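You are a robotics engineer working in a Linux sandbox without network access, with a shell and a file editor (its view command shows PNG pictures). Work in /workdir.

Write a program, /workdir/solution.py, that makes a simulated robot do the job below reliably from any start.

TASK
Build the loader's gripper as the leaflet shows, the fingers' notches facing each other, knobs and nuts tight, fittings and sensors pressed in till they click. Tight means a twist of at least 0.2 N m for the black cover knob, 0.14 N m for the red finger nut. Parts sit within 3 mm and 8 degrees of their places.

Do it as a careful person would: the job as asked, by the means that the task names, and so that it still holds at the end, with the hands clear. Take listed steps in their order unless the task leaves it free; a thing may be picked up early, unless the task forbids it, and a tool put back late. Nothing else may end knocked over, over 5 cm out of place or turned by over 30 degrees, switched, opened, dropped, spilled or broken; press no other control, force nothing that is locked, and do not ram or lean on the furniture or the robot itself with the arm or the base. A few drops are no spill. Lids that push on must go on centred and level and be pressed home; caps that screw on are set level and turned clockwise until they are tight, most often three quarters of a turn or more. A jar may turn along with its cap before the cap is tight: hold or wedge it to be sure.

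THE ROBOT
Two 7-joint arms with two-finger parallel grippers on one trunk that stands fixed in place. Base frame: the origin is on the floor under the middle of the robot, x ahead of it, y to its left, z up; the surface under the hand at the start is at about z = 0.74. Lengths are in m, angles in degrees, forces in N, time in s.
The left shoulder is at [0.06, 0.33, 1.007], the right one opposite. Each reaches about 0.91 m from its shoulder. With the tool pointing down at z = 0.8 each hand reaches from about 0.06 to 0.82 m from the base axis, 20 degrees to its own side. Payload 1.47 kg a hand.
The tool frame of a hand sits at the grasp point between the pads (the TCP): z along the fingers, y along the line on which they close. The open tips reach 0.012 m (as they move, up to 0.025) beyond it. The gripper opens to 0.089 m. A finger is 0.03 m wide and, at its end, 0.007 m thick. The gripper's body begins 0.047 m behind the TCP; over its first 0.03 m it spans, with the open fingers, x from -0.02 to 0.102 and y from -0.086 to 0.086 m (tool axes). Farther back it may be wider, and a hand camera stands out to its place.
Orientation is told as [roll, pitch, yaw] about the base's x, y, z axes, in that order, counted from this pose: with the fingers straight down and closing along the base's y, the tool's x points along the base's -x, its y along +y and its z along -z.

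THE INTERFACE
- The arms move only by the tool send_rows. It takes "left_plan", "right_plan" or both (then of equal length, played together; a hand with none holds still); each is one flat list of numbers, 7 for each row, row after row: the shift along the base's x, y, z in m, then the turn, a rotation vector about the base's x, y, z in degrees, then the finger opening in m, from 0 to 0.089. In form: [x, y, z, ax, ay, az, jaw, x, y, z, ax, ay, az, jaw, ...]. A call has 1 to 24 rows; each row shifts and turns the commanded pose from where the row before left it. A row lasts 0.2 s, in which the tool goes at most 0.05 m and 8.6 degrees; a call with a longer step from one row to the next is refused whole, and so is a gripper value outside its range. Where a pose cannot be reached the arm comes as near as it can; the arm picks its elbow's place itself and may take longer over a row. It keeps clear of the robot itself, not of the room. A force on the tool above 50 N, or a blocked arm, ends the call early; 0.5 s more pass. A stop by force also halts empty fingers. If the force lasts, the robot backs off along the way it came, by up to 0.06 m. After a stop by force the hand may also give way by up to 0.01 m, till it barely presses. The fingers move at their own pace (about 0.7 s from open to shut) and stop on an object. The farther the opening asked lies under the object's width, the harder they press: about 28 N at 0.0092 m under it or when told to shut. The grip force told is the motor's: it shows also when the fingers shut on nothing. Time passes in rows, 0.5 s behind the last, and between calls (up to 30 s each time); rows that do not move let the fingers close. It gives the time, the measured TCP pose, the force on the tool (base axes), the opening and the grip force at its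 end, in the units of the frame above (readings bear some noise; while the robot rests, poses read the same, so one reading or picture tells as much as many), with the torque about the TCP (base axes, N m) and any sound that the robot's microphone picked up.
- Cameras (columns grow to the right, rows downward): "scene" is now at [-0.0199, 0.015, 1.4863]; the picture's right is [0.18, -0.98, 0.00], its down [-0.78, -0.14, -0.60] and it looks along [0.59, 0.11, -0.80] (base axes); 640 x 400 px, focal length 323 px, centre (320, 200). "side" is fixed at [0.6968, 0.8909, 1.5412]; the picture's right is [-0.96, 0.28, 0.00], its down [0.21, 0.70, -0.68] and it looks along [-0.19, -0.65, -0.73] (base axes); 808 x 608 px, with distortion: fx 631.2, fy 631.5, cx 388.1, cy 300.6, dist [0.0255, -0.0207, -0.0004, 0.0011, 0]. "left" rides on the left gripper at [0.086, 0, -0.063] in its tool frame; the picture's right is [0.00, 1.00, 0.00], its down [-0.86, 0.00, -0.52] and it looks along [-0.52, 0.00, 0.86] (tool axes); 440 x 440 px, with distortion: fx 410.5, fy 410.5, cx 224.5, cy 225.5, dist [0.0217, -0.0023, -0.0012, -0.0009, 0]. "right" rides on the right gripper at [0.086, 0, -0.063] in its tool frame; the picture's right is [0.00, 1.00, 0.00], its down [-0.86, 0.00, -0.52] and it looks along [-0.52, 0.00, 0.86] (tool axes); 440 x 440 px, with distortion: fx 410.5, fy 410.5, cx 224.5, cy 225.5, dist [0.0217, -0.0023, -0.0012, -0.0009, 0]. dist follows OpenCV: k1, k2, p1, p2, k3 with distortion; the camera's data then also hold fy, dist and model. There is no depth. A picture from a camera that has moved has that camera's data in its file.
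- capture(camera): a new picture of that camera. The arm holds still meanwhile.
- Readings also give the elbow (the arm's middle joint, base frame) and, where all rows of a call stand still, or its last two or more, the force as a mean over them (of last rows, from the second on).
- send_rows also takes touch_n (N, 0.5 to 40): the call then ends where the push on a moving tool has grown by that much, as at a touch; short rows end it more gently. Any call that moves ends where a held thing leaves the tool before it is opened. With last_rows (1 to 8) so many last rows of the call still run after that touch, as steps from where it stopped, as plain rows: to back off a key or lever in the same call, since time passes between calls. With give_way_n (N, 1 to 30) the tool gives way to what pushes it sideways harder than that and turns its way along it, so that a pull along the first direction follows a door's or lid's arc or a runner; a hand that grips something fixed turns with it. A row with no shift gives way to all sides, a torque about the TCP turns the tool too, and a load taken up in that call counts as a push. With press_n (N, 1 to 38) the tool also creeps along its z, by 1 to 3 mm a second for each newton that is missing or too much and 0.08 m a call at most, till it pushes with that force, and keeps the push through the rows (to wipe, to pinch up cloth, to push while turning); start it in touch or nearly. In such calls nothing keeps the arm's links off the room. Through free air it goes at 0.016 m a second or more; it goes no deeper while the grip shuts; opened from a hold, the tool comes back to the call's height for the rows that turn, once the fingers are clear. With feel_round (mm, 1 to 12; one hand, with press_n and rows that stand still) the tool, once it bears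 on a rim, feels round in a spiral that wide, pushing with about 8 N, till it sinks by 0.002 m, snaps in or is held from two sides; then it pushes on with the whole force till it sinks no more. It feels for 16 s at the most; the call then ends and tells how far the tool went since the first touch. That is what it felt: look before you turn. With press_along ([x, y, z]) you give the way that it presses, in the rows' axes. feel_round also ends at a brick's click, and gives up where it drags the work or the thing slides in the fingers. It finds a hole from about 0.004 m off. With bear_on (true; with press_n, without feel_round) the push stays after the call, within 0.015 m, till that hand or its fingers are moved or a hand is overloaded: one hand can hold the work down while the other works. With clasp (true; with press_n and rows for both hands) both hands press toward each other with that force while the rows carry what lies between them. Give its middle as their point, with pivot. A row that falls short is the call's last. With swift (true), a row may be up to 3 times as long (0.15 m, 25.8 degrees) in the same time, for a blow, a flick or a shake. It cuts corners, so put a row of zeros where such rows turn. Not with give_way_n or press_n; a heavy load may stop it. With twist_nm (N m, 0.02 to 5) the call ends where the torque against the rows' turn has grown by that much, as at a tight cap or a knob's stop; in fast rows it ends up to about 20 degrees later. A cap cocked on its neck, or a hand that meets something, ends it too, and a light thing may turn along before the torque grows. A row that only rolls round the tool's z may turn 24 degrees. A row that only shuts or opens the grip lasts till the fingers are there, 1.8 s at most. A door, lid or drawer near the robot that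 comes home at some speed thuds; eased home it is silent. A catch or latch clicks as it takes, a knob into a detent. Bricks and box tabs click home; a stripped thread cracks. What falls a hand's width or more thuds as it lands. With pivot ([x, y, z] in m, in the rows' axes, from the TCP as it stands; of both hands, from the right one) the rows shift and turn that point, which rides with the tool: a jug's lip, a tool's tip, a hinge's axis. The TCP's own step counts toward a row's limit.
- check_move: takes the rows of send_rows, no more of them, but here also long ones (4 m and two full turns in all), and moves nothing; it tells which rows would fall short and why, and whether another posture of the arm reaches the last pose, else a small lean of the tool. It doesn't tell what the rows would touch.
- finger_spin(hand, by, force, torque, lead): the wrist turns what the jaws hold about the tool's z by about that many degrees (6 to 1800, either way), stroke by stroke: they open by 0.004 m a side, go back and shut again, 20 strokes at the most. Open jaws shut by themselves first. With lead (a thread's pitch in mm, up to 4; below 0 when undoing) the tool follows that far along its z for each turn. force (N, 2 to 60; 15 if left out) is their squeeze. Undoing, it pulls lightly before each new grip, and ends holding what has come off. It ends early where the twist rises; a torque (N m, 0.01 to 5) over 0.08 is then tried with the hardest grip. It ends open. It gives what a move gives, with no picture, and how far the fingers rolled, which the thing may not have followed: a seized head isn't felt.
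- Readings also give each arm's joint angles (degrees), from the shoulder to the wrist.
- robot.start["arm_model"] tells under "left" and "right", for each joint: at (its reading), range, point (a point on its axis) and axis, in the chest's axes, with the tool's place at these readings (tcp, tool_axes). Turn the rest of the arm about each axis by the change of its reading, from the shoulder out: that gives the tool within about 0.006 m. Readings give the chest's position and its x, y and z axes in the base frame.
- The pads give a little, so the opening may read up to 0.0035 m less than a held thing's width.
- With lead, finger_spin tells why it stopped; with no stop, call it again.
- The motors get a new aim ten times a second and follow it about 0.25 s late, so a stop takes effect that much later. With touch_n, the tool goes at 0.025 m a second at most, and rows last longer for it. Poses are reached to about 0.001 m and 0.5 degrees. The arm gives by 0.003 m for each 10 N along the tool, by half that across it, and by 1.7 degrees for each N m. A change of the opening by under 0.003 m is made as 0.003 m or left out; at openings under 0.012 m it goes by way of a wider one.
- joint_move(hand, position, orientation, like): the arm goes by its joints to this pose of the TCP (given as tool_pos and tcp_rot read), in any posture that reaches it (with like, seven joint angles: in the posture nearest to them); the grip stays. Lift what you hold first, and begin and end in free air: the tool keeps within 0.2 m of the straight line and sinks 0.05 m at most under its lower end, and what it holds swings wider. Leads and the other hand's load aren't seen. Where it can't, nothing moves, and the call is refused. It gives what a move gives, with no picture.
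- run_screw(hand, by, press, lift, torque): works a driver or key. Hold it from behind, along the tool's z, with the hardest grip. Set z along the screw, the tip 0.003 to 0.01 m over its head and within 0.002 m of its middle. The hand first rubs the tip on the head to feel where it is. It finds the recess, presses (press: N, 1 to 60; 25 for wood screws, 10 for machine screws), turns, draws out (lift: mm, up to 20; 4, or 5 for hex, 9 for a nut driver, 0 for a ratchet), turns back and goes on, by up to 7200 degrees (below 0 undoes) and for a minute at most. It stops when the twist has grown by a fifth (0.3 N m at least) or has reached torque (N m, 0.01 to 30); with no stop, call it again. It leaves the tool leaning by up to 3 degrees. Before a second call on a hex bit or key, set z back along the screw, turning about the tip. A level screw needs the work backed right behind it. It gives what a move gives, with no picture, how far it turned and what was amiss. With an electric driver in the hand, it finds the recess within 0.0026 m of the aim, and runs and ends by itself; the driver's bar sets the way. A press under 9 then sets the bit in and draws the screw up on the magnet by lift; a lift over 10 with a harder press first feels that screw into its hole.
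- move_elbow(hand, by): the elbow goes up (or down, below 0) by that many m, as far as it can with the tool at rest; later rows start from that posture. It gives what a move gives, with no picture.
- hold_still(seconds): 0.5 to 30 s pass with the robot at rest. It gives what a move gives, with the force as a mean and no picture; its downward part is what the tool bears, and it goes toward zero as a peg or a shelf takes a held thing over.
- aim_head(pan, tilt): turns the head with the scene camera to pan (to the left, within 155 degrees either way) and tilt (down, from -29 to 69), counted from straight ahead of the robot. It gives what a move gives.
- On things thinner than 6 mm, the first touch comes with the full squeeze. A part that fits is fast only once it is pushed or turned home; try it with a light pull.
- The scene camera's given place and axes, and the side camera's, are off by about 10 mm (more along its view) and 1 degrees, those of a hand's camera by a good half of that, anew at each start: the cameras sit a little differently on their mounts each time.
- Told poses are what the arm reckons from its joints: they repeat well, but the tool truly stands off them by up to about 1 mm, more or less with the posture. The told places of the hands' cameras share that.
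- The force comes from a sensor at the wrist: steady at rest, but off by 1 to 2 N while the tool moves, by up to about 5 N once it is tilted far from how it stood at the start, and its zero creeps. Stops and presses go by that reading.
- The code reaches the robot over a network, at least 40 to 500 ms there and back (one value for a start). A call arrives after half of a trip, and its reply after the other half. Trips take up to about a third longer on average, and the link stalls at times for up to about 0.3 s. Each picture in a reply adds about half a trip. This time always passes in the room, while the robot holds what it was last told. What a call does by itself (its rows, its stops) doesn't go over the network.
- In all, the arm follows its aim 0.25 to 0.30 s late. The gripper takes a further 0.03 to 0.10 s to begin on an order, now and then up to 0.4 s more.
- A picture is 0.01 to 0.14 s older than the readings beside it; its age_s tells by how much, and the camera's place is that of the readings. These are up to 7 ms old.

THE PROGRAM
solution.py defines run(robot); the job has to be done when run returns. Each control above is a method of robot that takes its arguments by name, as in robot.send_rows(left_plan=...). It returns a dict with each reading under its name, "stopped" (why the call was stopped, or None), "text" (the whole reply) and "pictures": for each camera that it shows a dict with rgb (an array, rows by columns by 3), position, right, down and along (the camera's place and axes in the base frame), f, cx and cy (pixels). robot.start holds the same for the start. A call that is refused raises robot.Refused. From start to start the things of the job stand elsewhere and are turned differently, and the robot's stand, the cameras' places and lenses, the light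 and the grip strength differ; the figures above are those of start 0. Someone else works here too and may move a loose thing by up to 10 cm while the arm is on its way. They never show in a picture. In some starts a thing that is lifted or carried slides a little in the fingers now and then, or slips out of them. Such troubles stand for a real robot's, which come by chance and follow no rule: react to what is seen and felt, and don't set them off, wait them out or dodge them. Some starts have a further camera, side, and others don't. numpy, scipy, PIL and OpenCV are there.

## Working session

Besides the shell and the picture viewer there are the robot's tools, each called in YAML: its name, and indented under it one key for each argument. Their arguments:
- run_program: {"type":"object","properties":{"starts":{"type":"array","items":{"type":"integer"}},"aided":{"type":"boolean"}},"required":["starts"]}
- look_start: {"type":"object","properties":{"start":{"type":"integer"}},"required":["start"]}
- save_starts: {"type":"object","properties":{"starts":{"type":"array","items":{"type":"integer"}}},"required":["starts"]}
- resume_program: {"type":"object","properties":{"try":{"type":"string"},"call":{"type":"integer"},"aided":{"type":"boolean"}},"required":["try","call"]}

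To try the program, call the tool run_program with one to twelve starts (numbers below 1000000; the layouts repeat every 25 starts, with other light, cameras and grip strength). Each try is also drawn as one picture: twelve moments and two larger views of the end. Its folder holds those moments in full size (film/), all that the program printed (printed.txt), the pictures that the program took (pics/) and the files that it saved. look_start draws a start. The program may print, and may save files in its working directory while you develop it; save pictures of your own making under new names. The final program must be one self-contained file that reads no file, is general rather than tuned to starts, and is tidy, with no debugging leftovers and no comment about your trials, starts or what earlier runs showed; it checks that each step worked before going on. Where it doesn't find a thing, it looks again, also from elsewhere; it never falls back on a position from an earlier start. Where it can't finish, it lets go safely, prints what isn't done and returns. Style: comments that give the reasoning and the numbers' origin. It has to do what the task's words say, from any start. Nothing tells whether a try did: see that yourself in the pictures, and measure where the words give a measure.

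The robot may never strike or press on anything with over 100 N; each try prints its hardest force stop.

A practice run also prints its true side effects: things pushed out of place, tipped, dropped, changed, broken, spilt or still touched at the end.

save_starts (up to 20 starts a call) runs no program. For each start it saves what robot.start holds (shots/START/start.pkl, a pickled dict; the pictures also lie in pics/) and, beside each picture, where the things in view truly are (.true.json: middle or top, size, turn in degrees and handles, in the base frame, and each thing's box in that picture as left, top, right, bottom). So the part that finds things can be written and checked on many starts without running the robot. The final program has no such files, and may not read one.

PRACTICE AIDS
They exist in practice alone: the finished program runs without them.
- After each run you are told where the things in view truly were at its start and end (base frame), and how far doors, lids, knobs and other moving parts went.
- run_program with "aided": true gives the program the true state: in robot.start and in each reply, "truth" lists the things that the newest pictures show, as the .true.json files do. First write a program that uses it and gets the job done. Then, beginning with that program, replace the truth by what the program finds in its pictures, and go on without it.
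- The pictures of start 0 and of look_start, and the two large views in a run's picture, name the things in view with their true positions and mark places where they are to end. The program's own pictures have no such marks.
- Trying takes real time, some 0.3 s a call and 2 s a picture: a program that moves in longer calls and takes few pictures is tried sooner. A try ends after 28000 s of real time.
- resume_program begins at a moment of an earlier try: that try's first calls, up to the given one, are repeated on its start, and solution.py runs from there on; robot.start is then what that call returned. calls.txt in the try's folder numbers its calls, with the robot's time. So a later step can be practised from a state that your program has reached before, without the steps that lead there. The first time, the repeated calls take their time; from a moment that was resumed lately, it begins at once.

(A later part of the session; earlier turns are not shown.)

run_program:
  starts: [243,244,245,247,248,249,250,251,252,253,254,255]

```text
start 243: the program ran to its end; ended at 1382 s after 803 calls; force stops 0; side effects: none; picture: runs/054_start243/film.png
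truly, at the start (base frame, m): brass pinion middle [0.415, -0.07, 0.754], turned -43.0 degrees; slotted cover middle [0.706, 0.268, 0.757], turned -61.0 degrees; rack slide middle [0.575, 0.161, 0.767], turned -82.0 degrees; blue riser block middle [0.711, -0.026, 0.746], turned -139.0 degrees; notched finger middle [0.48, -0.175, 0.747], turned 51.0 degrees; rack slide middle [0.298, 0.071, 0.767], turned 24.0 degrees; blue riser block middle [0.484, -0.43, 0.746], turned 80.0 degrees; notched finger middle [0.361, -0.35, 0.747], turned 168.0 degrees; black cover knob middle [0.448, 0.058, 0.748], turned 159.0 degrees; red finger nut middle [0.702, -0.141, 0.748], turned 82.0 degrees; brass air fitting middle [0.458, -0.302, 0.748], turned -71.0 degrees; orange jaw sensor middle [0.522, -0.277, 0.748], turned -61.0 degrees; black cover knob middle [0.532, 0.308, 0.748], turned 61.0 degrees; red finger nut middle [0.622, -0.284, 0.748], turned 5.0 degrees; brass air fitting middle [0.385, -0.255, 0.748], turned 31.0 degrees; orange jaw sensor middle [0.557, -0.373, 0.748], turned 109.0 degrees
truly, at the end (base frame, m): brass pinion middle [0.62, -0.05, 0.79], turned -31.0 degrees; slotted cover middle [0.621, -0.05, 0.791], turned -90.0 degrees; rack slide middle [0.62, -0.033, 0.803], turned 89.0 degrees; blue riser block middle [0.621, 0.004, 0.801], turned -91.0 degrees; notched finger middle [0.62, -0.008, 0.814], turned 89.0 degrees; rack slide middle [0.62, -0.067, 0.803], turned -90.0 degrees; blue riser block middle [0.62, -0.104, 0.801], turned -180.0 degrees; notched finger middle [0.62, -0.092, 0.814], turned -89.0 degrees; black cover knob middle [0.62, -0.148, 0.802], turned 142.0 degrees; red finger nut middle [0.62, 0.004, 0.83], turned 105.0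 degrees; brass air fitting middle [0.57, -0.076, 0.774], turned 91.0 degrees; orange jaw sensor middle [0.57, 0.03, 0.78], turned -171.0 degrees; black cover knob middle [0.62, 0.048, 0.802], turned -10.0 degrees; red finger nut middle [0.62, -0.104, 0.83], turned -135.0 degrees; brass air fitting middle [0.57, -0.024, 0.774], turned 90.0 degrees; orange jaw sensor middle [0.57, -0.13, 0.78], turned 171.0 degrees
Trouble: the rack is no longer where it was seen
The gripper is built.

start 244: the program ran to its end; ended at 1534 s after 776 calls; force stops 0; side effects: none; picture: runs/054_start244/film.png
truly, at the start (base frame, m): brass pinion middle [0.461, -0.009, 0.754], turned -130.0 degrees; slotted cover middle [0.7, 0.221, 0.757], turned -85.0 degrees; rack slide middle [0.512, 0.225, 0.767], turned -26.0 degrees; blue riser block middle [0.691, -0.511, 0.746], turned -155.0 degrees; notched finger middle [0.542, -0.482, 0.747], turned 7.0 degrees; rack slide middle [0.816, 0.282, 0.767], turned -140.0 degrees; blue riser block middle [0.51, -0.29, 0.746], turned 77.0 degrees; notched finger middle [0.488, -0.222, 0.747], turned -161.0 degrees; black cover knob middle [0.482, 0.147, 0.748], turned -112.0 degrees; red finger nut middle [0.528, -0.383, 0.748], turned 108.0 degrees; brass air fitting middle [0.602, -0.348, 0.748], turned -38.0 degrees; orange jaw sensor middle [0.718, -0.142, 0.748], turned 92.0 degrees; black cover knob middle [0.555, 0.127, 0.748], turned 94.0 degrees; red finger nut middle [0.71, -0.197, 0.748], turned -130.0 degrees; brass air fitting middle [0.401, -0.296, 0.748], turned -91.0 degrees; orange jaw sensor middle [0.606, -0.252, 0.748], turned 81.0 degrees
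truly, at the end (base frame, m): brass pinion middle [0.62, -0.05, 0.79], turned -114.0 degrees; slotted cover middle [0.62, -0.05, 0.791], turned -90.0 degrees; rack slide middle [0.62, -0.066, 0.803], turned -91.0 degrees; blue riser block middle [0.619, -0.103, 0.801], turned -90.0 degrees; notched finger middle [0.62, -0.091, 0.814], turned -90.0 degrees; rack slide middle [0.62, -0.034, 0.803], turned 90.0 degrees; blue riser block middle [0.62, 0.003, 0.801], turned 179.0 degrees; notched finger middle [0.62, -0.009, 0.814], turned 89.0 degrees; black cover knob middle [0.62, 0.048, 0.802], turned -131.0 degrees; red finger nut middle [0.62, -0.103, 0.83], turned 69.0 degrees; brass air fitting middle [0.57, -0.076, 0.774], turned 90.0 degrees; orange jaw sensor middle [0.57, 0.03, 0.78], turned 171.0 degrees; black cover knob middle [0.62, -0.148, 0.802], turned 96.0 degrees; red finger nut middle [0.62, 0.003, 0.83], turned 132.0 degrees; brass air fitting middle [0.57, -0.024, 0.774], turned 90.0 degrees; orange jaw sensor middle [0.57, -0.13, 0.78], turned 171.0 degrees
The gripper is built.

start 245: the program ran to its end; ended at 1621 s after 920 calls; force stops 0; side effects: none; picture: runs/054_start245/film.png
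truly, at the start (base frame, m): brass pinion middle [0.413, 0.141, 0.754], turned -145.0 degrees; slotted cover middle [0.705, 0.428, 0.757], turned -98.0 degrees; rack slide middle [0.532, 0.362, 0.767], turned -177.0 degrees; blue riser block middle [0.725, 0.113, 0.746], turned -119.0 degrees; notched finger middle [0.623, -0.097, 0.747], turned 54.0 degrees; rack slide middle [0.396, 0.524, 0.767], turned -167.0 degrees; blue riser block middle [0.548, -0.05, 0.746], turned 107.0 degrees; notched finger middle [0.572, -0.192, 0.747], turned 93.0 degrees; black cover knob middle [0.487, 0.071, 0.748], turned -69.0 degrees; red finger nut middle [0.67, -0.268, 0.748], turned -115.0 degrees; brass air fitting middle [0.539, 0.257, 0.748], turned 1.0 degrees; orange jaw sensor middle [0.51, 0.188, 0.748], turned 60.0 degrees; black cover knob middle [0.384, 0.207, 0.748], turned 110.0 degrees; red finger nut middle [0.748, 0.027, 0.748], turned 14.0 degrees; brass air fitting middle [0.758, -0.165, 0.748], turned 36.0 degrees; orange jaw sensor middle [0.779, -0.317, 0.748], turned -39.0 degrees
truly, at the end (base frame, m): brass pinion middle [0.619, 0.15, 0.79], turned -129.0 degrees; slotted cover middle [0.62, 0.15, 0.791], turned 90.0 degrees; rack slide middle [0.62, 0.135, 0.803], turned -91.0 degrees; blue riser block middle [0.62, 0.203, 0.801], turned 89.0 degrees; notched finger middle [0.62, 0.109, 0.814], turned -91.0 degrees; rack slide middle [0.62, 0.166, 0.803], turned 89.0 degrees; blue riser block middle [0.62, 0.097, 0.801], turned 180.0 degrees; notched finger middle [0.62, 0.191, 0.814], turned 89.0 degrees; black cover knob middle [0.62, 0.052, 0.802], turned -82.0 degrees; red finger nut middle [0.62, 0.098, 0.83], turned 176.0 degrees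; brass air fitting middle [0.57, 0.124, 0.774], turned 90.0 degrees; orange jaw sensor middle [0.57, 0.23, 0.78], turned -171.0 degrees; black cover knob middle [0.62, 0.248, 0.802], turned 83.0 degrees; red finger nut middle [0.62, 0.203, 0.83], turned 158.0 degrees; brass air fitting middle [0.57, 0.176, 0.774], turned 89.0 degrees; orange jaw sensor middle [0.57, 0.07, 0.78], turned 170.0 degrees
Trouble: the notched finger slipped out of the fingers
The gripper is built.

start 247: the program ran to its end; ended at 1620 s after 1083 calls; force stops 0; side effects: none; picture: runs/054_start247/film.png
truly, at the start (base frame, m): brass pinion middle [0.443, 0.075, 0.754], turned -89.0 degrees; slotted cover middle [0.717, 0.291, 0.757], turned -79.0 degrees; rack slide middle [0.439, 0.133, 0.767], turned 7.0 degrees; blue riser block middle [0.528, -0.174, 0.746], turned -95.0 degrees; notched finger middle [0.449, -0.211, 0.747], turned -100.0 degrees; rack slide middle [0.573, 0.302, 0.767], turned -7.0 degrees; blue riser block middle [0.748, 0.093, 0.746], turned 76.0 degrees; notched finger middle [0.868, -0.248, 0.747], turned 66.0 degrees; black cover knob middle [0.426, 0.222, 0.748], turned 67.0 degrees; red finger nut middle [0.579, -0.271, 0.748], turned 129.0 degrees; brass air fitting middle [0.772, -0.209, 0.748], turned 106.0 degrees; orange jaw sensor middle [0.486, 0.013, 0.748], turned -172.0 degrees; black cover knob middle [0.51, -0.049, 0.748], turned 11.0 degrees; red finger nut middle [0.445, -0.082, 0.748], turned 76.0 degrees; brass air fitting middle [0.506, -0.252, 0.748], turned -149.0 degrees; orange jaw sensor middle [0.574, -0.22, 0.748], turned 3.0 degrees
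truly, at the end (base frame, m): brass pinion middle [0.62, 0.0, 0.79], turned -98.0 degrees; slotted cover middle [0.62, 0.0, 0.791], turned -90.0 degrees; rack slide middle [0.62, -0.015, 0.803], turned -90.0 degrees; blue riser block middle [0.62, -0.052, 0.801], turned 1.0 degrees; notched finger middle [0.621, 0.041, 0.814], turned 90.0 degrees; rack slide middle [0.62, 0.016, 0.803], turned 89.0 degrees; blue riser block middle [0.62, 0.053, 0.801], turned 0.0 degrees; notched finger middle [0.62, -0.04, 0.814], turned -89.0 degrees; black cover knob middle [0.62, 0.098, 0.802], turned -6.0 degrees; red finger nut middle [0.62, -0.052, 0.83], turned 165.0 degrees; brass air fitting middle [0.57, -0.026, 0.774], turned 91.0 degrees; orange jaw sensor middle [0.57, -0.08, 0.78], turned -135.0 degrees; black cover knob middle [0.62, -0.098, 0.802], turned -143.0 degrees; red finger nut middle [0.62, 0.053, 0.83], turned -48.0 degrees; brass air fitting middle [0.57, 0.026, 0.774], turned 89.0 degrees; orange jaw sensor middle [0.57, 0.08, 0.78], turned 171.0 degrees
Trouble: the rack slipped out of the fingers
Trouble: the notched finger slipped out of the fingers
The gripper is built.

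start 248: the program ran to its end; ended at 1283 s after 833 calls; force stops 0; side effects: none; picture: runs/054_start248/film.png
truly, at the start (base frame, m): brass pinion middle [0.352, 0.16, 0.754], turned 65.0 degrees; slotted cover middle [0.669, 0.507, 0.757], turned -92.0 degrees; rack slide middle [0.456, 0.431, 0.767], turned -1.0 degrees; blue riser block middle [0.777, -0.269, 0.746], turned 110.0 degrees; notched finger middle [0.441, 0.114, 0.747], turned -49.0 degrees; rack slide middle [0.47, 0.532, 0.767], turned 173.0 degrees; blue riser block middle [0.634, -0.099, 0.746], turned -104.0 degrees; notched finger middle [0.45, -0.229, 0.747], turned 171.0 degrees; black cover knob middle [0.489, 0.307, 0.748], turned -115.0 degrees; red finger nut middle [0.449, 0.036, 0.748], turned 151.0 degrees; brass air fitting middle [0.507, 0.125, 0.748], turned 126.0 degrees; orange jaw sensor middle [0.582, -0.146, 0.748], turned -23.0 degrees; black cover knob middle [0.644, 0.333, 0.748], turned 3.0 degrees; red finger nut middle [0.295, -0.111, 0.748], turned 104.0 degrees; brass air fitting middle [0.588, -0.059, 0.748], turned -6.0 degrees; orange jaw sensor middle [0.86, -0.137, 0.748], turned 34.0 degrees
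truly, at the end (base frame, m): brass pinion middle [0.62, 0.15, 0.79], turned 80.0 degrees; slotted cover middle [0.62, 0.15, 0.791], turned 90.0 degrees; rack slide middle [0.62, 0.135, 0.803], turned -90.0 degrees; blue riser block middle [0.62, 0.098, 0.801], turned 180.0 degrees; notched finger middle [0.62, 0.191, 0.814], turned 90.0 degrees; rack slide middle [0.62, 0.165, 0.803], turned 89.0 degrees; blue riser block middle [0.62, 0.202, 0.801], turned 180.0 degrees; notched finger middle [0.62, 0.11, 0.814], turned -90.0 degrees; black cover knob middle [0.62, 0.052, 0.802], turned 167.0 degrees; red finger nut middle [0.62, 0.202, 0.83], turned 120.0 degrees; brass air fitting middle [0.57, 0.124, 0.774], turned 90.0 degrees; orange jaw sensor middle [0.57, 0.07, 0.78], turned -170.0 degrees; black cover knob middle [0.62, 0.248, 0.802], turned -54.0 degrees; red finger nut middle [0.62, 0.098, 0.83], turned 156.0 degrees; brass air fitting middle [0.57, 0.176, 0.774], turned 91.0 degrees; orange jaw sensor middle [0.57, 0.23, 0.78], turned -170.0 degrees
The gripper is built.

start 249: the program ran to its end; ended at 1679 s after 986 calls; force stops 0; side effects: none; picture: runs/054_start249/film.png
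truly, at the start (base frame, m): brass pinion middle [0.463, 0.125, 0.754], turned -27.0 degrees; slotted cover middle [0.69, 0.373, 0.757], turned -74.0 degrees; rack slide middle [0.661, 0.17, 0.767], turned -41.0 degrees; blue riser block middle [0.893, -0.332, 0.746], turned -138.0 degrees; notched finger middle [0.567, -0.231, 0.747], turned -160.0 degrees; rack slide middle [0.436, 0.224, 0.767], turned 135.0 degrees; blue riser block middle [0.789, -0.323, 0.746], turned -9.0 degrees; notched finger middle [0.426, 0.018, 0.747], turned 24.0 degrees; black cover knob middle [0.557, 0.32, 0.748], turned -71.0 degrees; red finger nut middle [0.428, -0.048, 0.748], turned 161.0 degrees; brass air fitting middle [0.616, -0.364, 0.748], turned 62.0 degrees; orange jaw sensor middle [0.492, -0.134, 0.748], turned 121.0 degrees; black cover knob middle [0.378, 0.335, 0.748], turned 154.0 degrees; red finger nut middle [0.701, -0.422, 0.748], turned 112.0 degrees; brass air fitting middle [0.527, -0.024, 0.748], turned -44.0 degrees; orange jaw sensor middle [0.564, -0.097, 0.751], turned -66.0 degrees
truly, at the end (base frame, m): brass pinion middle [0.62, 0.05, 0.79], turned -28.0 degrees; slotted cover middle [0.62, 0.05, 0.791], turned -90.0 degrees; rack slide middle [0.62, 0.034, 0.803], turned -90.0 degrees; blue riser block middle [0.62, -0.003, 0.801], turned 179.0 degrees; notched finger middle [0.619, 0.009, 0.814], turned -90.0 degrees; rack slide middle [0.62, 0.067, 0.803], turned 89.0 degrees; blue riser block middle [0.62, 0.104, 0.801], turned 89.0 degrees; notched finger middle [0.62, 0.092, 0.814], turned 90.0 degrees; black cover knob middle [0.62, -0.048, 0.802], turned -142.0 degrees; red finger nut middle [0.62, 0.104, 0.83], turned -163.0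 degrees; brass air fitting middle [0.57, 0.024, 0.774], turned 90.0 degrees; orange jaw sensor middle [0.57, 0.13, 0.78], turned 169.0 degrees; black cover knob middle [0.62, 0.148, 0.802], turned 80.0 degrees; red finger nut middle [0.62, -0.003, 0.83], turned 160.0 degrees; brass air fitting middle [0.57, 0.076, 0.774], turned 108.0 degrees; orange jaw sensor middle [0.57, -0.03, 0.78], turned -141.0 degrees
Trouble: the knob is no longer where it was seen
Trouble: the right sensor does not go in
The gripper is built.

start 250: the program ran to its end; ended at 1714 s after 908 calls; force stops 0; side effects: none; picture: runs/054_start250/film.png
truly, at the start (base frame, m): brass pinion middle [0.397, 0.164, 0.754], turned -151.0 degrees; slotted cover middle [0.666, 0.477, 0.757], turned -81.0 degrees; rack slide middle [0.422, 0.56, 0.767], turned 14.0 degrees; blue riser block middle [0.708, 0.131, 0.746], turned 164.0 degrees; notched finger middle [0.432, 0.309, 0.747], turned 8.0 degrees; rack slide middle [0.554, 0.594, 0.767], turned -180.0 degrees; blue riser block middle [0.842, -0.212, 0.746], turned -115.0 degrees; notched finger middle [0.551, -0.307, 0.747], turned -112.0 degrees; black cover knob middle [0.413, 0.458, 0.748], turned -86.0 degrees; red finger nut middle [0.365, -0.057, 0.748], turned 44.0 degrees; brass air fitting middle [0.695, 0.313, 0.748], turned 27.0 degrees; orange jaw sensor middle [0.467, 0.173, 0.748], turned 57.0 degrees; black cover knob middle [0.383, 0.226, 0.748], turned -36.0 degrees; red finger nut middle [0.547, -0.16, 0.748], turned 23.0 degrees; brass air fitting middle [0.757, 0.082, 0.748], turned -164.0 degrees; orange jaw sensor middle [0.591, -0.047, 0.748], turned -92.0 degrees
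truly, at the end (base frame, m): brass pinion middle [0.62, 0.15, 0.79], turned -132.0 degrees; slotted cover middle [0.62, 0.149, 0.791], turned 90.0 degrees; rack slide middle [0.62, 0.133, 0.803], turned -91.0 degrees; blue riser block middle [0.621, 0.202, 0.801], turned 180.0 degrees; notched finger middle [0.621, 0.19, 0.814], turned 90.0 degrees; rack slide middle [0.62, 0.165, 0.803], turned 89.0 degrees; blue riser block middle [0.62, 0.096, 0.801], turned 180.0 degrees; notched finger middle [0.62, 0.108, 0.814], turned -91.0 degrees; black cover knob middle [0.62, 0.248, 0.802], turned 172.0 degrees; red finger nut middle [0.62, 0.202, 0.83], turned 71.0 degrees; brass air fitting middle [0.57, 0.176, 0.774], turned 90.0 degrees; orange jaw sensor middle [0.57, 0.23, 0.78], turned -170.0 degrees; black cover knob middle [0.62, 0.052, 0.802], turned -100.0 degrees; red finger nut middle [0.62, 0.096, 0.83], turned 44.0 degrees; brass air fitting middle [0.57, 0.124, 0.774], turned 90.0 degrees; orange jaw sensor middle [0.57, 0.07, 0.78], turned -110.0 degrees
The gripper is built.

start 251: the program ran to its end; ended at 1659 s after 943 calls; force stops 0; side effects: none; picture: runs/054_start251/film.png
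truly, at the start (base frame, m): brass pinion middle [0.691, -0.054, 0.754], turned 49.0 degrees; slotted cover middle [0.705, 0.227, 0.757], turned -81.0 degrees; rack slide middle [0.435, 0.022, 0.767], turned 13.0 degrees; blue riser block middle [0.776, -0.085, 0.746], turned 70.0 degrees; notched finger middle [0.767, -0.144, 0.747], turned 21.0 degrees; rack slide middle [0.532, 0.254, 0.767], turned -54.0 degrees; blue riser block middle [0.498, -0.064, 0.746], turned 48.0 degrees; notched finger middle [0.564, -0.327, 0.747], turned -159.0 degrees; black cover knob middle [0.391, 0.14, 0.748], turned -133.0 degrees; red finger nut middle [0.442, -0.119, 0.748], turned 84.0 degrees; brass air fitting middle [0.541, -0.244, 0.748], turned -142.0 degrees; orange jaw sensor middle [0.447, -0.292, 0.748], turned 55.0 degrees; black cover knob middle [0.692, 0.07, 0.748], turned 96.0 degrees; red finger nut middle [0.699, -0.118, 0.748], turned 154.0 degrees; brass air fitting middle [0.638, -0.306, 0.748], turned 31.0 degrees; orange jaw sensor middle [0.494, -0.12, 0.748], turned 162.0 degrees
truly, at the end (base frame, m): brass pinion middle [0.62, -0.05, 0.79], turned 53.0 degrees; slotted cover middle [0.62, -0.05, 0.791], turned -90.0 degrees; rack slide middle [0.62, -0.065, 0.803], turned -90.0 degrees; blue riser block middle [0.62, -0.102, 0.801], turned 0.0 degrees; notched finger middle [0.621, -0.009, 0.814], turned 90.0 degrees; rack slide middle [0.62, -0.034, 0.803], turned 89.0 degrees; blue riser block middle [0.621, 0.003, 0.801], turned 0.0 degrees; notched finger middle [0.62, -0.09, 0.814], turned -91.0 degrees; black cover knob middle [0.62, 0.048, 0.802], turned -174.0 degrees; red finger nut middle [0.62, -0.102, 0.83], turned 77.0 degrees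; brass air fitting middle [0.57, -0.024, 0.774], turned 90.0 degrees; orange jaw sensor middle [0.57, 0.03, 0.78], turned 169.0 degrees; black cover knob middle [0.62, -0.148, 0.802], turned 53.0 degrees; red finger nut middle [0.62, 0.003, 0.83], turned 168.0 degrees; brass air fitting middle [0.57, -0.076, 0.774], turned 90.0 degrees; orange jaw sensor middle [0.57, -0.13, 0.78], turned 142.0 degrees
Trouble: the sensor slipped out of the fingers
The gripper is built.

start 252: the program ran to its end; ended at 1718 s after 1028 calls; force stops 0; side effects: none; picture: runs/054_start252/film.png
truly, at the start (base frame, m): brass pinion middle [0.744, -0.091, 0.754], turned -17.0 degrees; slotted cover middle [0.681, 0.398, 0.757], turned -95.0 degrees; rack slide middle [0.556, 0.344, 0.767], turned -32.0 degrees; blue riser block middle [0.492, 0.019, 0.746], turned -76.0 degrees; notched finger middle [0.596, -0.309, 0.747], turned -138.0 degrees; rack slide middle [0.731, 0.146, 0.767], turned -85.0 degrees; blue riser block middle [0.448, -0.158, 0.746], turned 146.0 degrees; notched finger middle [0.4, 0.052, 0.747], turned -116.0 degrees; black cover knob middle [0.454, 0.432, 0.748], turned 1.0 degrees; red finger nut middle [0.765, -0.148, 0.748], turned -65.0 degrees; brass air fitting middle [0.4, -0.263, 0.748], turned -71.0 degrees; orange jaw sensor middle [0.513, -0.158, 0.748], turned -171.0 degrees; black cover knob middle [0.462, 0.486, 0.748], turned -122.0 degrees; red finger nut middle [0.685, -0.041, 0.748], turned 180.0 degrees; brass air fitting middle [0.829, -0.364, 0.748], turned -2.0 degrees; orange jaw sensor middle [0.503, -0.276, 0.748], turned 112.0 degrees
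truly, at the end (base frame, m): brass pinion middle [0.62, 0.05, 0.79], turned 0.0 degrees; slotted cover middle [0.62, 0.05, 0.791], turned 90.0 degrees; rack slide middle [0.62, 0.065, 0.803], turned 90.0 degrees; blue riser block middle [0.62, 0.102, 0.801], turned -90.0 degrees; notched finger middle [0.62, 0.009, 0.814], turned -90.0 degrees; rack slide middle [0.62, 0.034, 0.803], turned -91.0 degrees; blue riser block middle [0.62, -0.003, 0.801], turned 90.0 degrees; notched finger middle [0.62, 0.09, 0.814], turned 90.0 degrees; black cover knob middle [0.62, -0.048, 0.802], turned -97.0 degrees; red finger nut middle [0.62, -0.003, 0.83], turned -75.0 degrees; brass air fitting middle [0.57, 0.076, 0.774], turned 90.0 degrees; orange jaw sensor middle [0.57, 0.13, 0.78], turned 169.0 degrees; black cover knob middle [0.62, 0.148, 0.802], turned 124.0 degrees; red finger nut middle [0.62, 0.102, 0.83], turned -114.0 degrees; brass air fitting middle [0.57, 0.024, 0.774], turned 90.0 degrees; orange jaw sensor middle [0.57, -0.03, 0.78], turned 169.0 degrees
Trouble: the rack slipped out of the fingers
Trouble: the cover slipped out of the fingers
Trouble: the cover slipped out of the fingers
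Trouble: the left arm fell short
The gripper is built.

start 253: the program ran to its end; ended at 1430 s after 955 calls; force stops 0; side effects: none; picture: runs/054_start253/film.png
truly, at the start (base frame, m): brass pinion middle [0.492, -0.02, 0.754], turned 11.0 degrees; slotted cover middle [0.74, 0.264, 0.757], turned -94.0 degrees; rack slide middle [0.401, -0.031, 0.767], turned -10.0 degrees; blue riser block middle [0.757, 0.029, 0.746], turned -42.0 degrees; notched finger middle [0.528, -0.458, 0.747], turned 134.0 degrees; rack slide middle [0.457, 0.239, 0.767], turned -6.0 degrees; blue riser block middle [0.413, -0.2, 0.746], turned 6.0 degrees; notched finger middle [0.622, -0.44, 0.747], turned 143.0 degrees; black cover knob middle [0.834, 0.248, 0.748], turned -24.0 degrees; red finger nut middle [0.414, -0.328, 0.748], turned -130.0 degrees; brass air fitting middle [0.906, -0.322, 0.748], turned -132.0 degrees; orange jaw sensor middle [0.868, -0.437, 0.748], turned 12.0 degrees; black cover knob middle [0.544, 0.17, 0.748], turned 17.0 degrees; red finger nut middle [0.424, -0.135, 0.748], turned 16.0 degrees; brass air fitting middle [0.664, -0.248, 0.748], turned -125.0 degrees; orange jaw sensor middle [0.572, -0.309, 0.748], turned -95.0 degrees
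truly, at the end (base frame, m): brass pinion middle [0.67, -0.05, 0.79], turned 12.0 degrees; slotted cover middle [0.67, -0.05, 0.791], turned -90.0 degrees; rack slide middle [0.67, -0.066, 0.803], turned -90.0 degrees; blue riser block middle [0.671, 0.004, 0.801], turned -90.0 degrees; notched finger middle [0.67, -0.091, 0.814], turned -90.0 degrees; rack slide middle [0.67, -0.033, 0.803], turned 90.0 degrees; blue riser block middle [0.671, -0.103, 0.801], turned 90.0 degrees; notched finger middle [0.671, -0.008, 0.814], turned 90.0 degrees; black cover knob middle [0.67, -0.148, 0.802], turned -85.0 degrees; red finger nut middle [0.67, -0.103, 0.83], turned 74.0 degrees; brass air fitting middle [0.62, -0.076, 0.774], turned 92.0 degrees; orange jaw sensor middle [0.62, -0.13, 0.78], turned 169.0 degrees; black cover knob middle [0.67, 0.048, 0.802], turned -53.0 degrees; red finger nut middle [0.67, 0.004, 0.83], turned 20.0 degrees; brass air fitting middle [0.62, -0.024, 0.774], turned 90.0 degrees; orange jaw sensor middle [0.62, 0.03, 0.78], turned -139.0 degrees
Trouble: the fitting is no longer where it was seen
Trouble: the fingers missed the fitting
The gripper is built.

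start 254: the program ran to its end; ended at 1833 s after 1069 calls; force stops 0; side effects: none; picture: runs/054_start254/film.png
truly, at the start (base frame, m): brass pinion middle [0.828, -0.075, 0.754], turned 10.0 degrees; slotted cover middle [0.769, 0.291, 0.757], turned -70.0 degrees; rack slide middle [0.475, 0.125, 0.767], turned -5.0 degrees; blue riser block middle [0.695, -0.374, 0.746], turned -53.0 degrees; notched finger middle [0.582, 0.182, 0.747], turned -19.0 degrees; rack slide middle [0.626, 0.336, 0.767], turned -32.0 degrees; blue riser block middle [0.609, -0.338, 0.746], turned 23.0 degrees; notched finger middle [0.501, -0.005, 0.747], turned -25.0 degrees; black cover knob middle [0.459, 0.214, 0.748], turned -54.0 degrees; red finger nut middle [0.627, -0.257, 0.748], turned 91.0 degrees; brass air fitting middle [0.85, -0.289, 0.748], turned -56.0 degrees; orange jaw sensor middle [0.902, -0.367, 0.748], turned 47.0 degrees; black cover knob middle [0.539, 0.306, 0.748], turned -81.0 degrees; red finger nut middle [0.826, -0.457, 0.748], turned 77.0 degrees; brass air fitting middle [0.608, -0.192, 0.748], turned 117.0 degrees; orange jaw sensor middle [0.691, -0.17, 0.748], turned -146.0 degrees
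truly, at the end (base frame, m): brass pinion middle [0.67, 0.0, 0.79], turned 28.0 degrees; slotted cover middle [0.67, -0.001, 0.791], turned -90.0 degrees; rack slide middle [0.67, -0.016, 0.803], turned -91.0 degrees; blue riser block middle [0.669, -0.053, 0.801], turned 0.0 degrees; notched finger middle [0.67, 0.041, 0.814], turned 91.0 degrees; rack slide middle [0.67, 0.016, 0.803], turned 89.0 degrees; blue riser block middle [0.67, 0.053, 0.801], turned 90.0 degrees; notched finger middle [0.67, -0.041, 0.814], turned -90.0 degrees; black cover knob middle [0.67, -0.098, 0.802], turned -82.0 degrees; red finger nut middle [0.67, 0.053, 0.83], turned 137.0 degrees; brass air fitting middle [0.62, -0.026, 0.774], turned 90.0 degrees; orange jaw sensor middle [0.62, -0.08, 0.78], turned -156.0 degrees; black cover knob middle [0.67, 0.098, 0.802], turned -143.0 degrees; red finger nut middle [0.67, -0.053, 0.83], turned 127.0 degrees; brass air fitting middle [0.62, 0.026, 0.774], turned 90.0 degrees; orange jaw sensor middle [0.62, 0.08, 0.78], turned 83.0 degrees
Trouble: the left sensor does not go in
The gripper is built.

start 255: the program ran to its end; ended at 1349 s after 854 calls; force stops 0; side effects: none; picture: runs/054_start255/film.png
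truly, at the start (base frame, m): brass pinion middle [0.517, -0.069, 0.754], turned -94.0 degrees; slotted cover middle [0.717, 0.233, 0.757], turned -88.0 degrees; rack slide middle [0.391, -0.025, 0.767], turned 19.0 degrees; blue riser block middle [0.49, -0.115, 0.746], turned 122.0 degrees; notched finger middle [0.411, -0.146, 0.747], turned -65.0 degrees; rack slide middle [0.847, 0.218, 0.767], turned -95.0 degrees; blue riser block middle [0.624, -0.239, 0.746], turned -88.0 degrees; notched finger middle [0.429, -0.253, 0.747], turned 119.0 degrees; black cover knob middle [0.62, 0.31, 0.748], turned 129.0 degrees; red finger nut middle [0.71, -0.154, 0.748], turned -58.0 degrees; brass air fitting middle [0.41, -0.418, 0.748], turned -80.0 degrees; orange jaw sensor middle [0.733, -0.459, 0.748], turned -27.0 degrees; black cover knob middle [0.73, 0.043, 0.748], turned -11.0 degrees; red finger nut middle [0.492, -0.235, 0.748], turned 49.0 degrees; brass air fitting middle [0.741, -0.025, 0.748], turned -66.0 degrees; orange jaw sensor middle [0.583, -0.322, 0.748], turned 28.0 degrees
truly, at the end (base frame, m): brass pinion middle [0.62, -0.05, 0.79], turned -93.0 degrees; slotted cover middle [0.62, -0.05, 0.791], turned -90.0 degrees; rack slide middle [0.62, -0.033, 0.803], turned 90.0 degrees; blue riser block middle [0.62, 0.004, 0.801], turned -180.0 degrees; notched finger middle [0.62, -0.008, 0.814], turned 90.0 degrees; rack slide middle [0.62, -0.066, 0.803], turned -91.0 degrees; blue riser block middle [0.619, -0.103, 0.801], turned -90.0 degrees; notched finger middle [0.62, -0.091, 0.814], turned -90.0 degrees; black cover knob middle [0.62, 0.048, 0.802], turned 84.0 degrees; red finger nut middle [0.62, 0.004, 0.83], turned -36.0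 degrees; brass air fitting middle [0.57, -0.076, 0.774], turned 90.0 degrees; orange jaw sensor middle [0.57, -0.13, 0.78], turned 170.0 degrees; black cover knob middle [0.62, -0.148, 0.802], turned -38.0 degrees; red finger nut middle [0.62, -0.103, 0.83], turned -19.0 degrees; brass air fitting middle [0.57, -0.024, 0.774], turned 90.0 degrees; orange jaw sensor middle [0.57, 0.03, 0.78], turned 170.0 degrees
The gripper is built.
```

```bash
cd /workdir && cmp solution.py runs/054_start255/solution.py && echo same && grep -l "gripper is built" runs/05[34]_*/printed.txt | wc -l && grep -l slipped runs/05[34]_*/printed.txt | wc -l && cat runs/05[34]_*/printed.txt | grep Trouble | sed 's/the \(notched finger\|rack\|cover\|pinion\|fitting\|sensor\|knob\) /the part /' | sort | uniq -c
```

```text
same
24
7
      1 Trouble: the fingers missed the fitting
      1 Trouble: the left arm fell short
      1 Trouble: the left sensor does not go in
      9 Trouble: the part is no longer where it was seen
     11 Trouble: the part slipped out of the fingers
      1 Trouble: the right sensor does not go in
```

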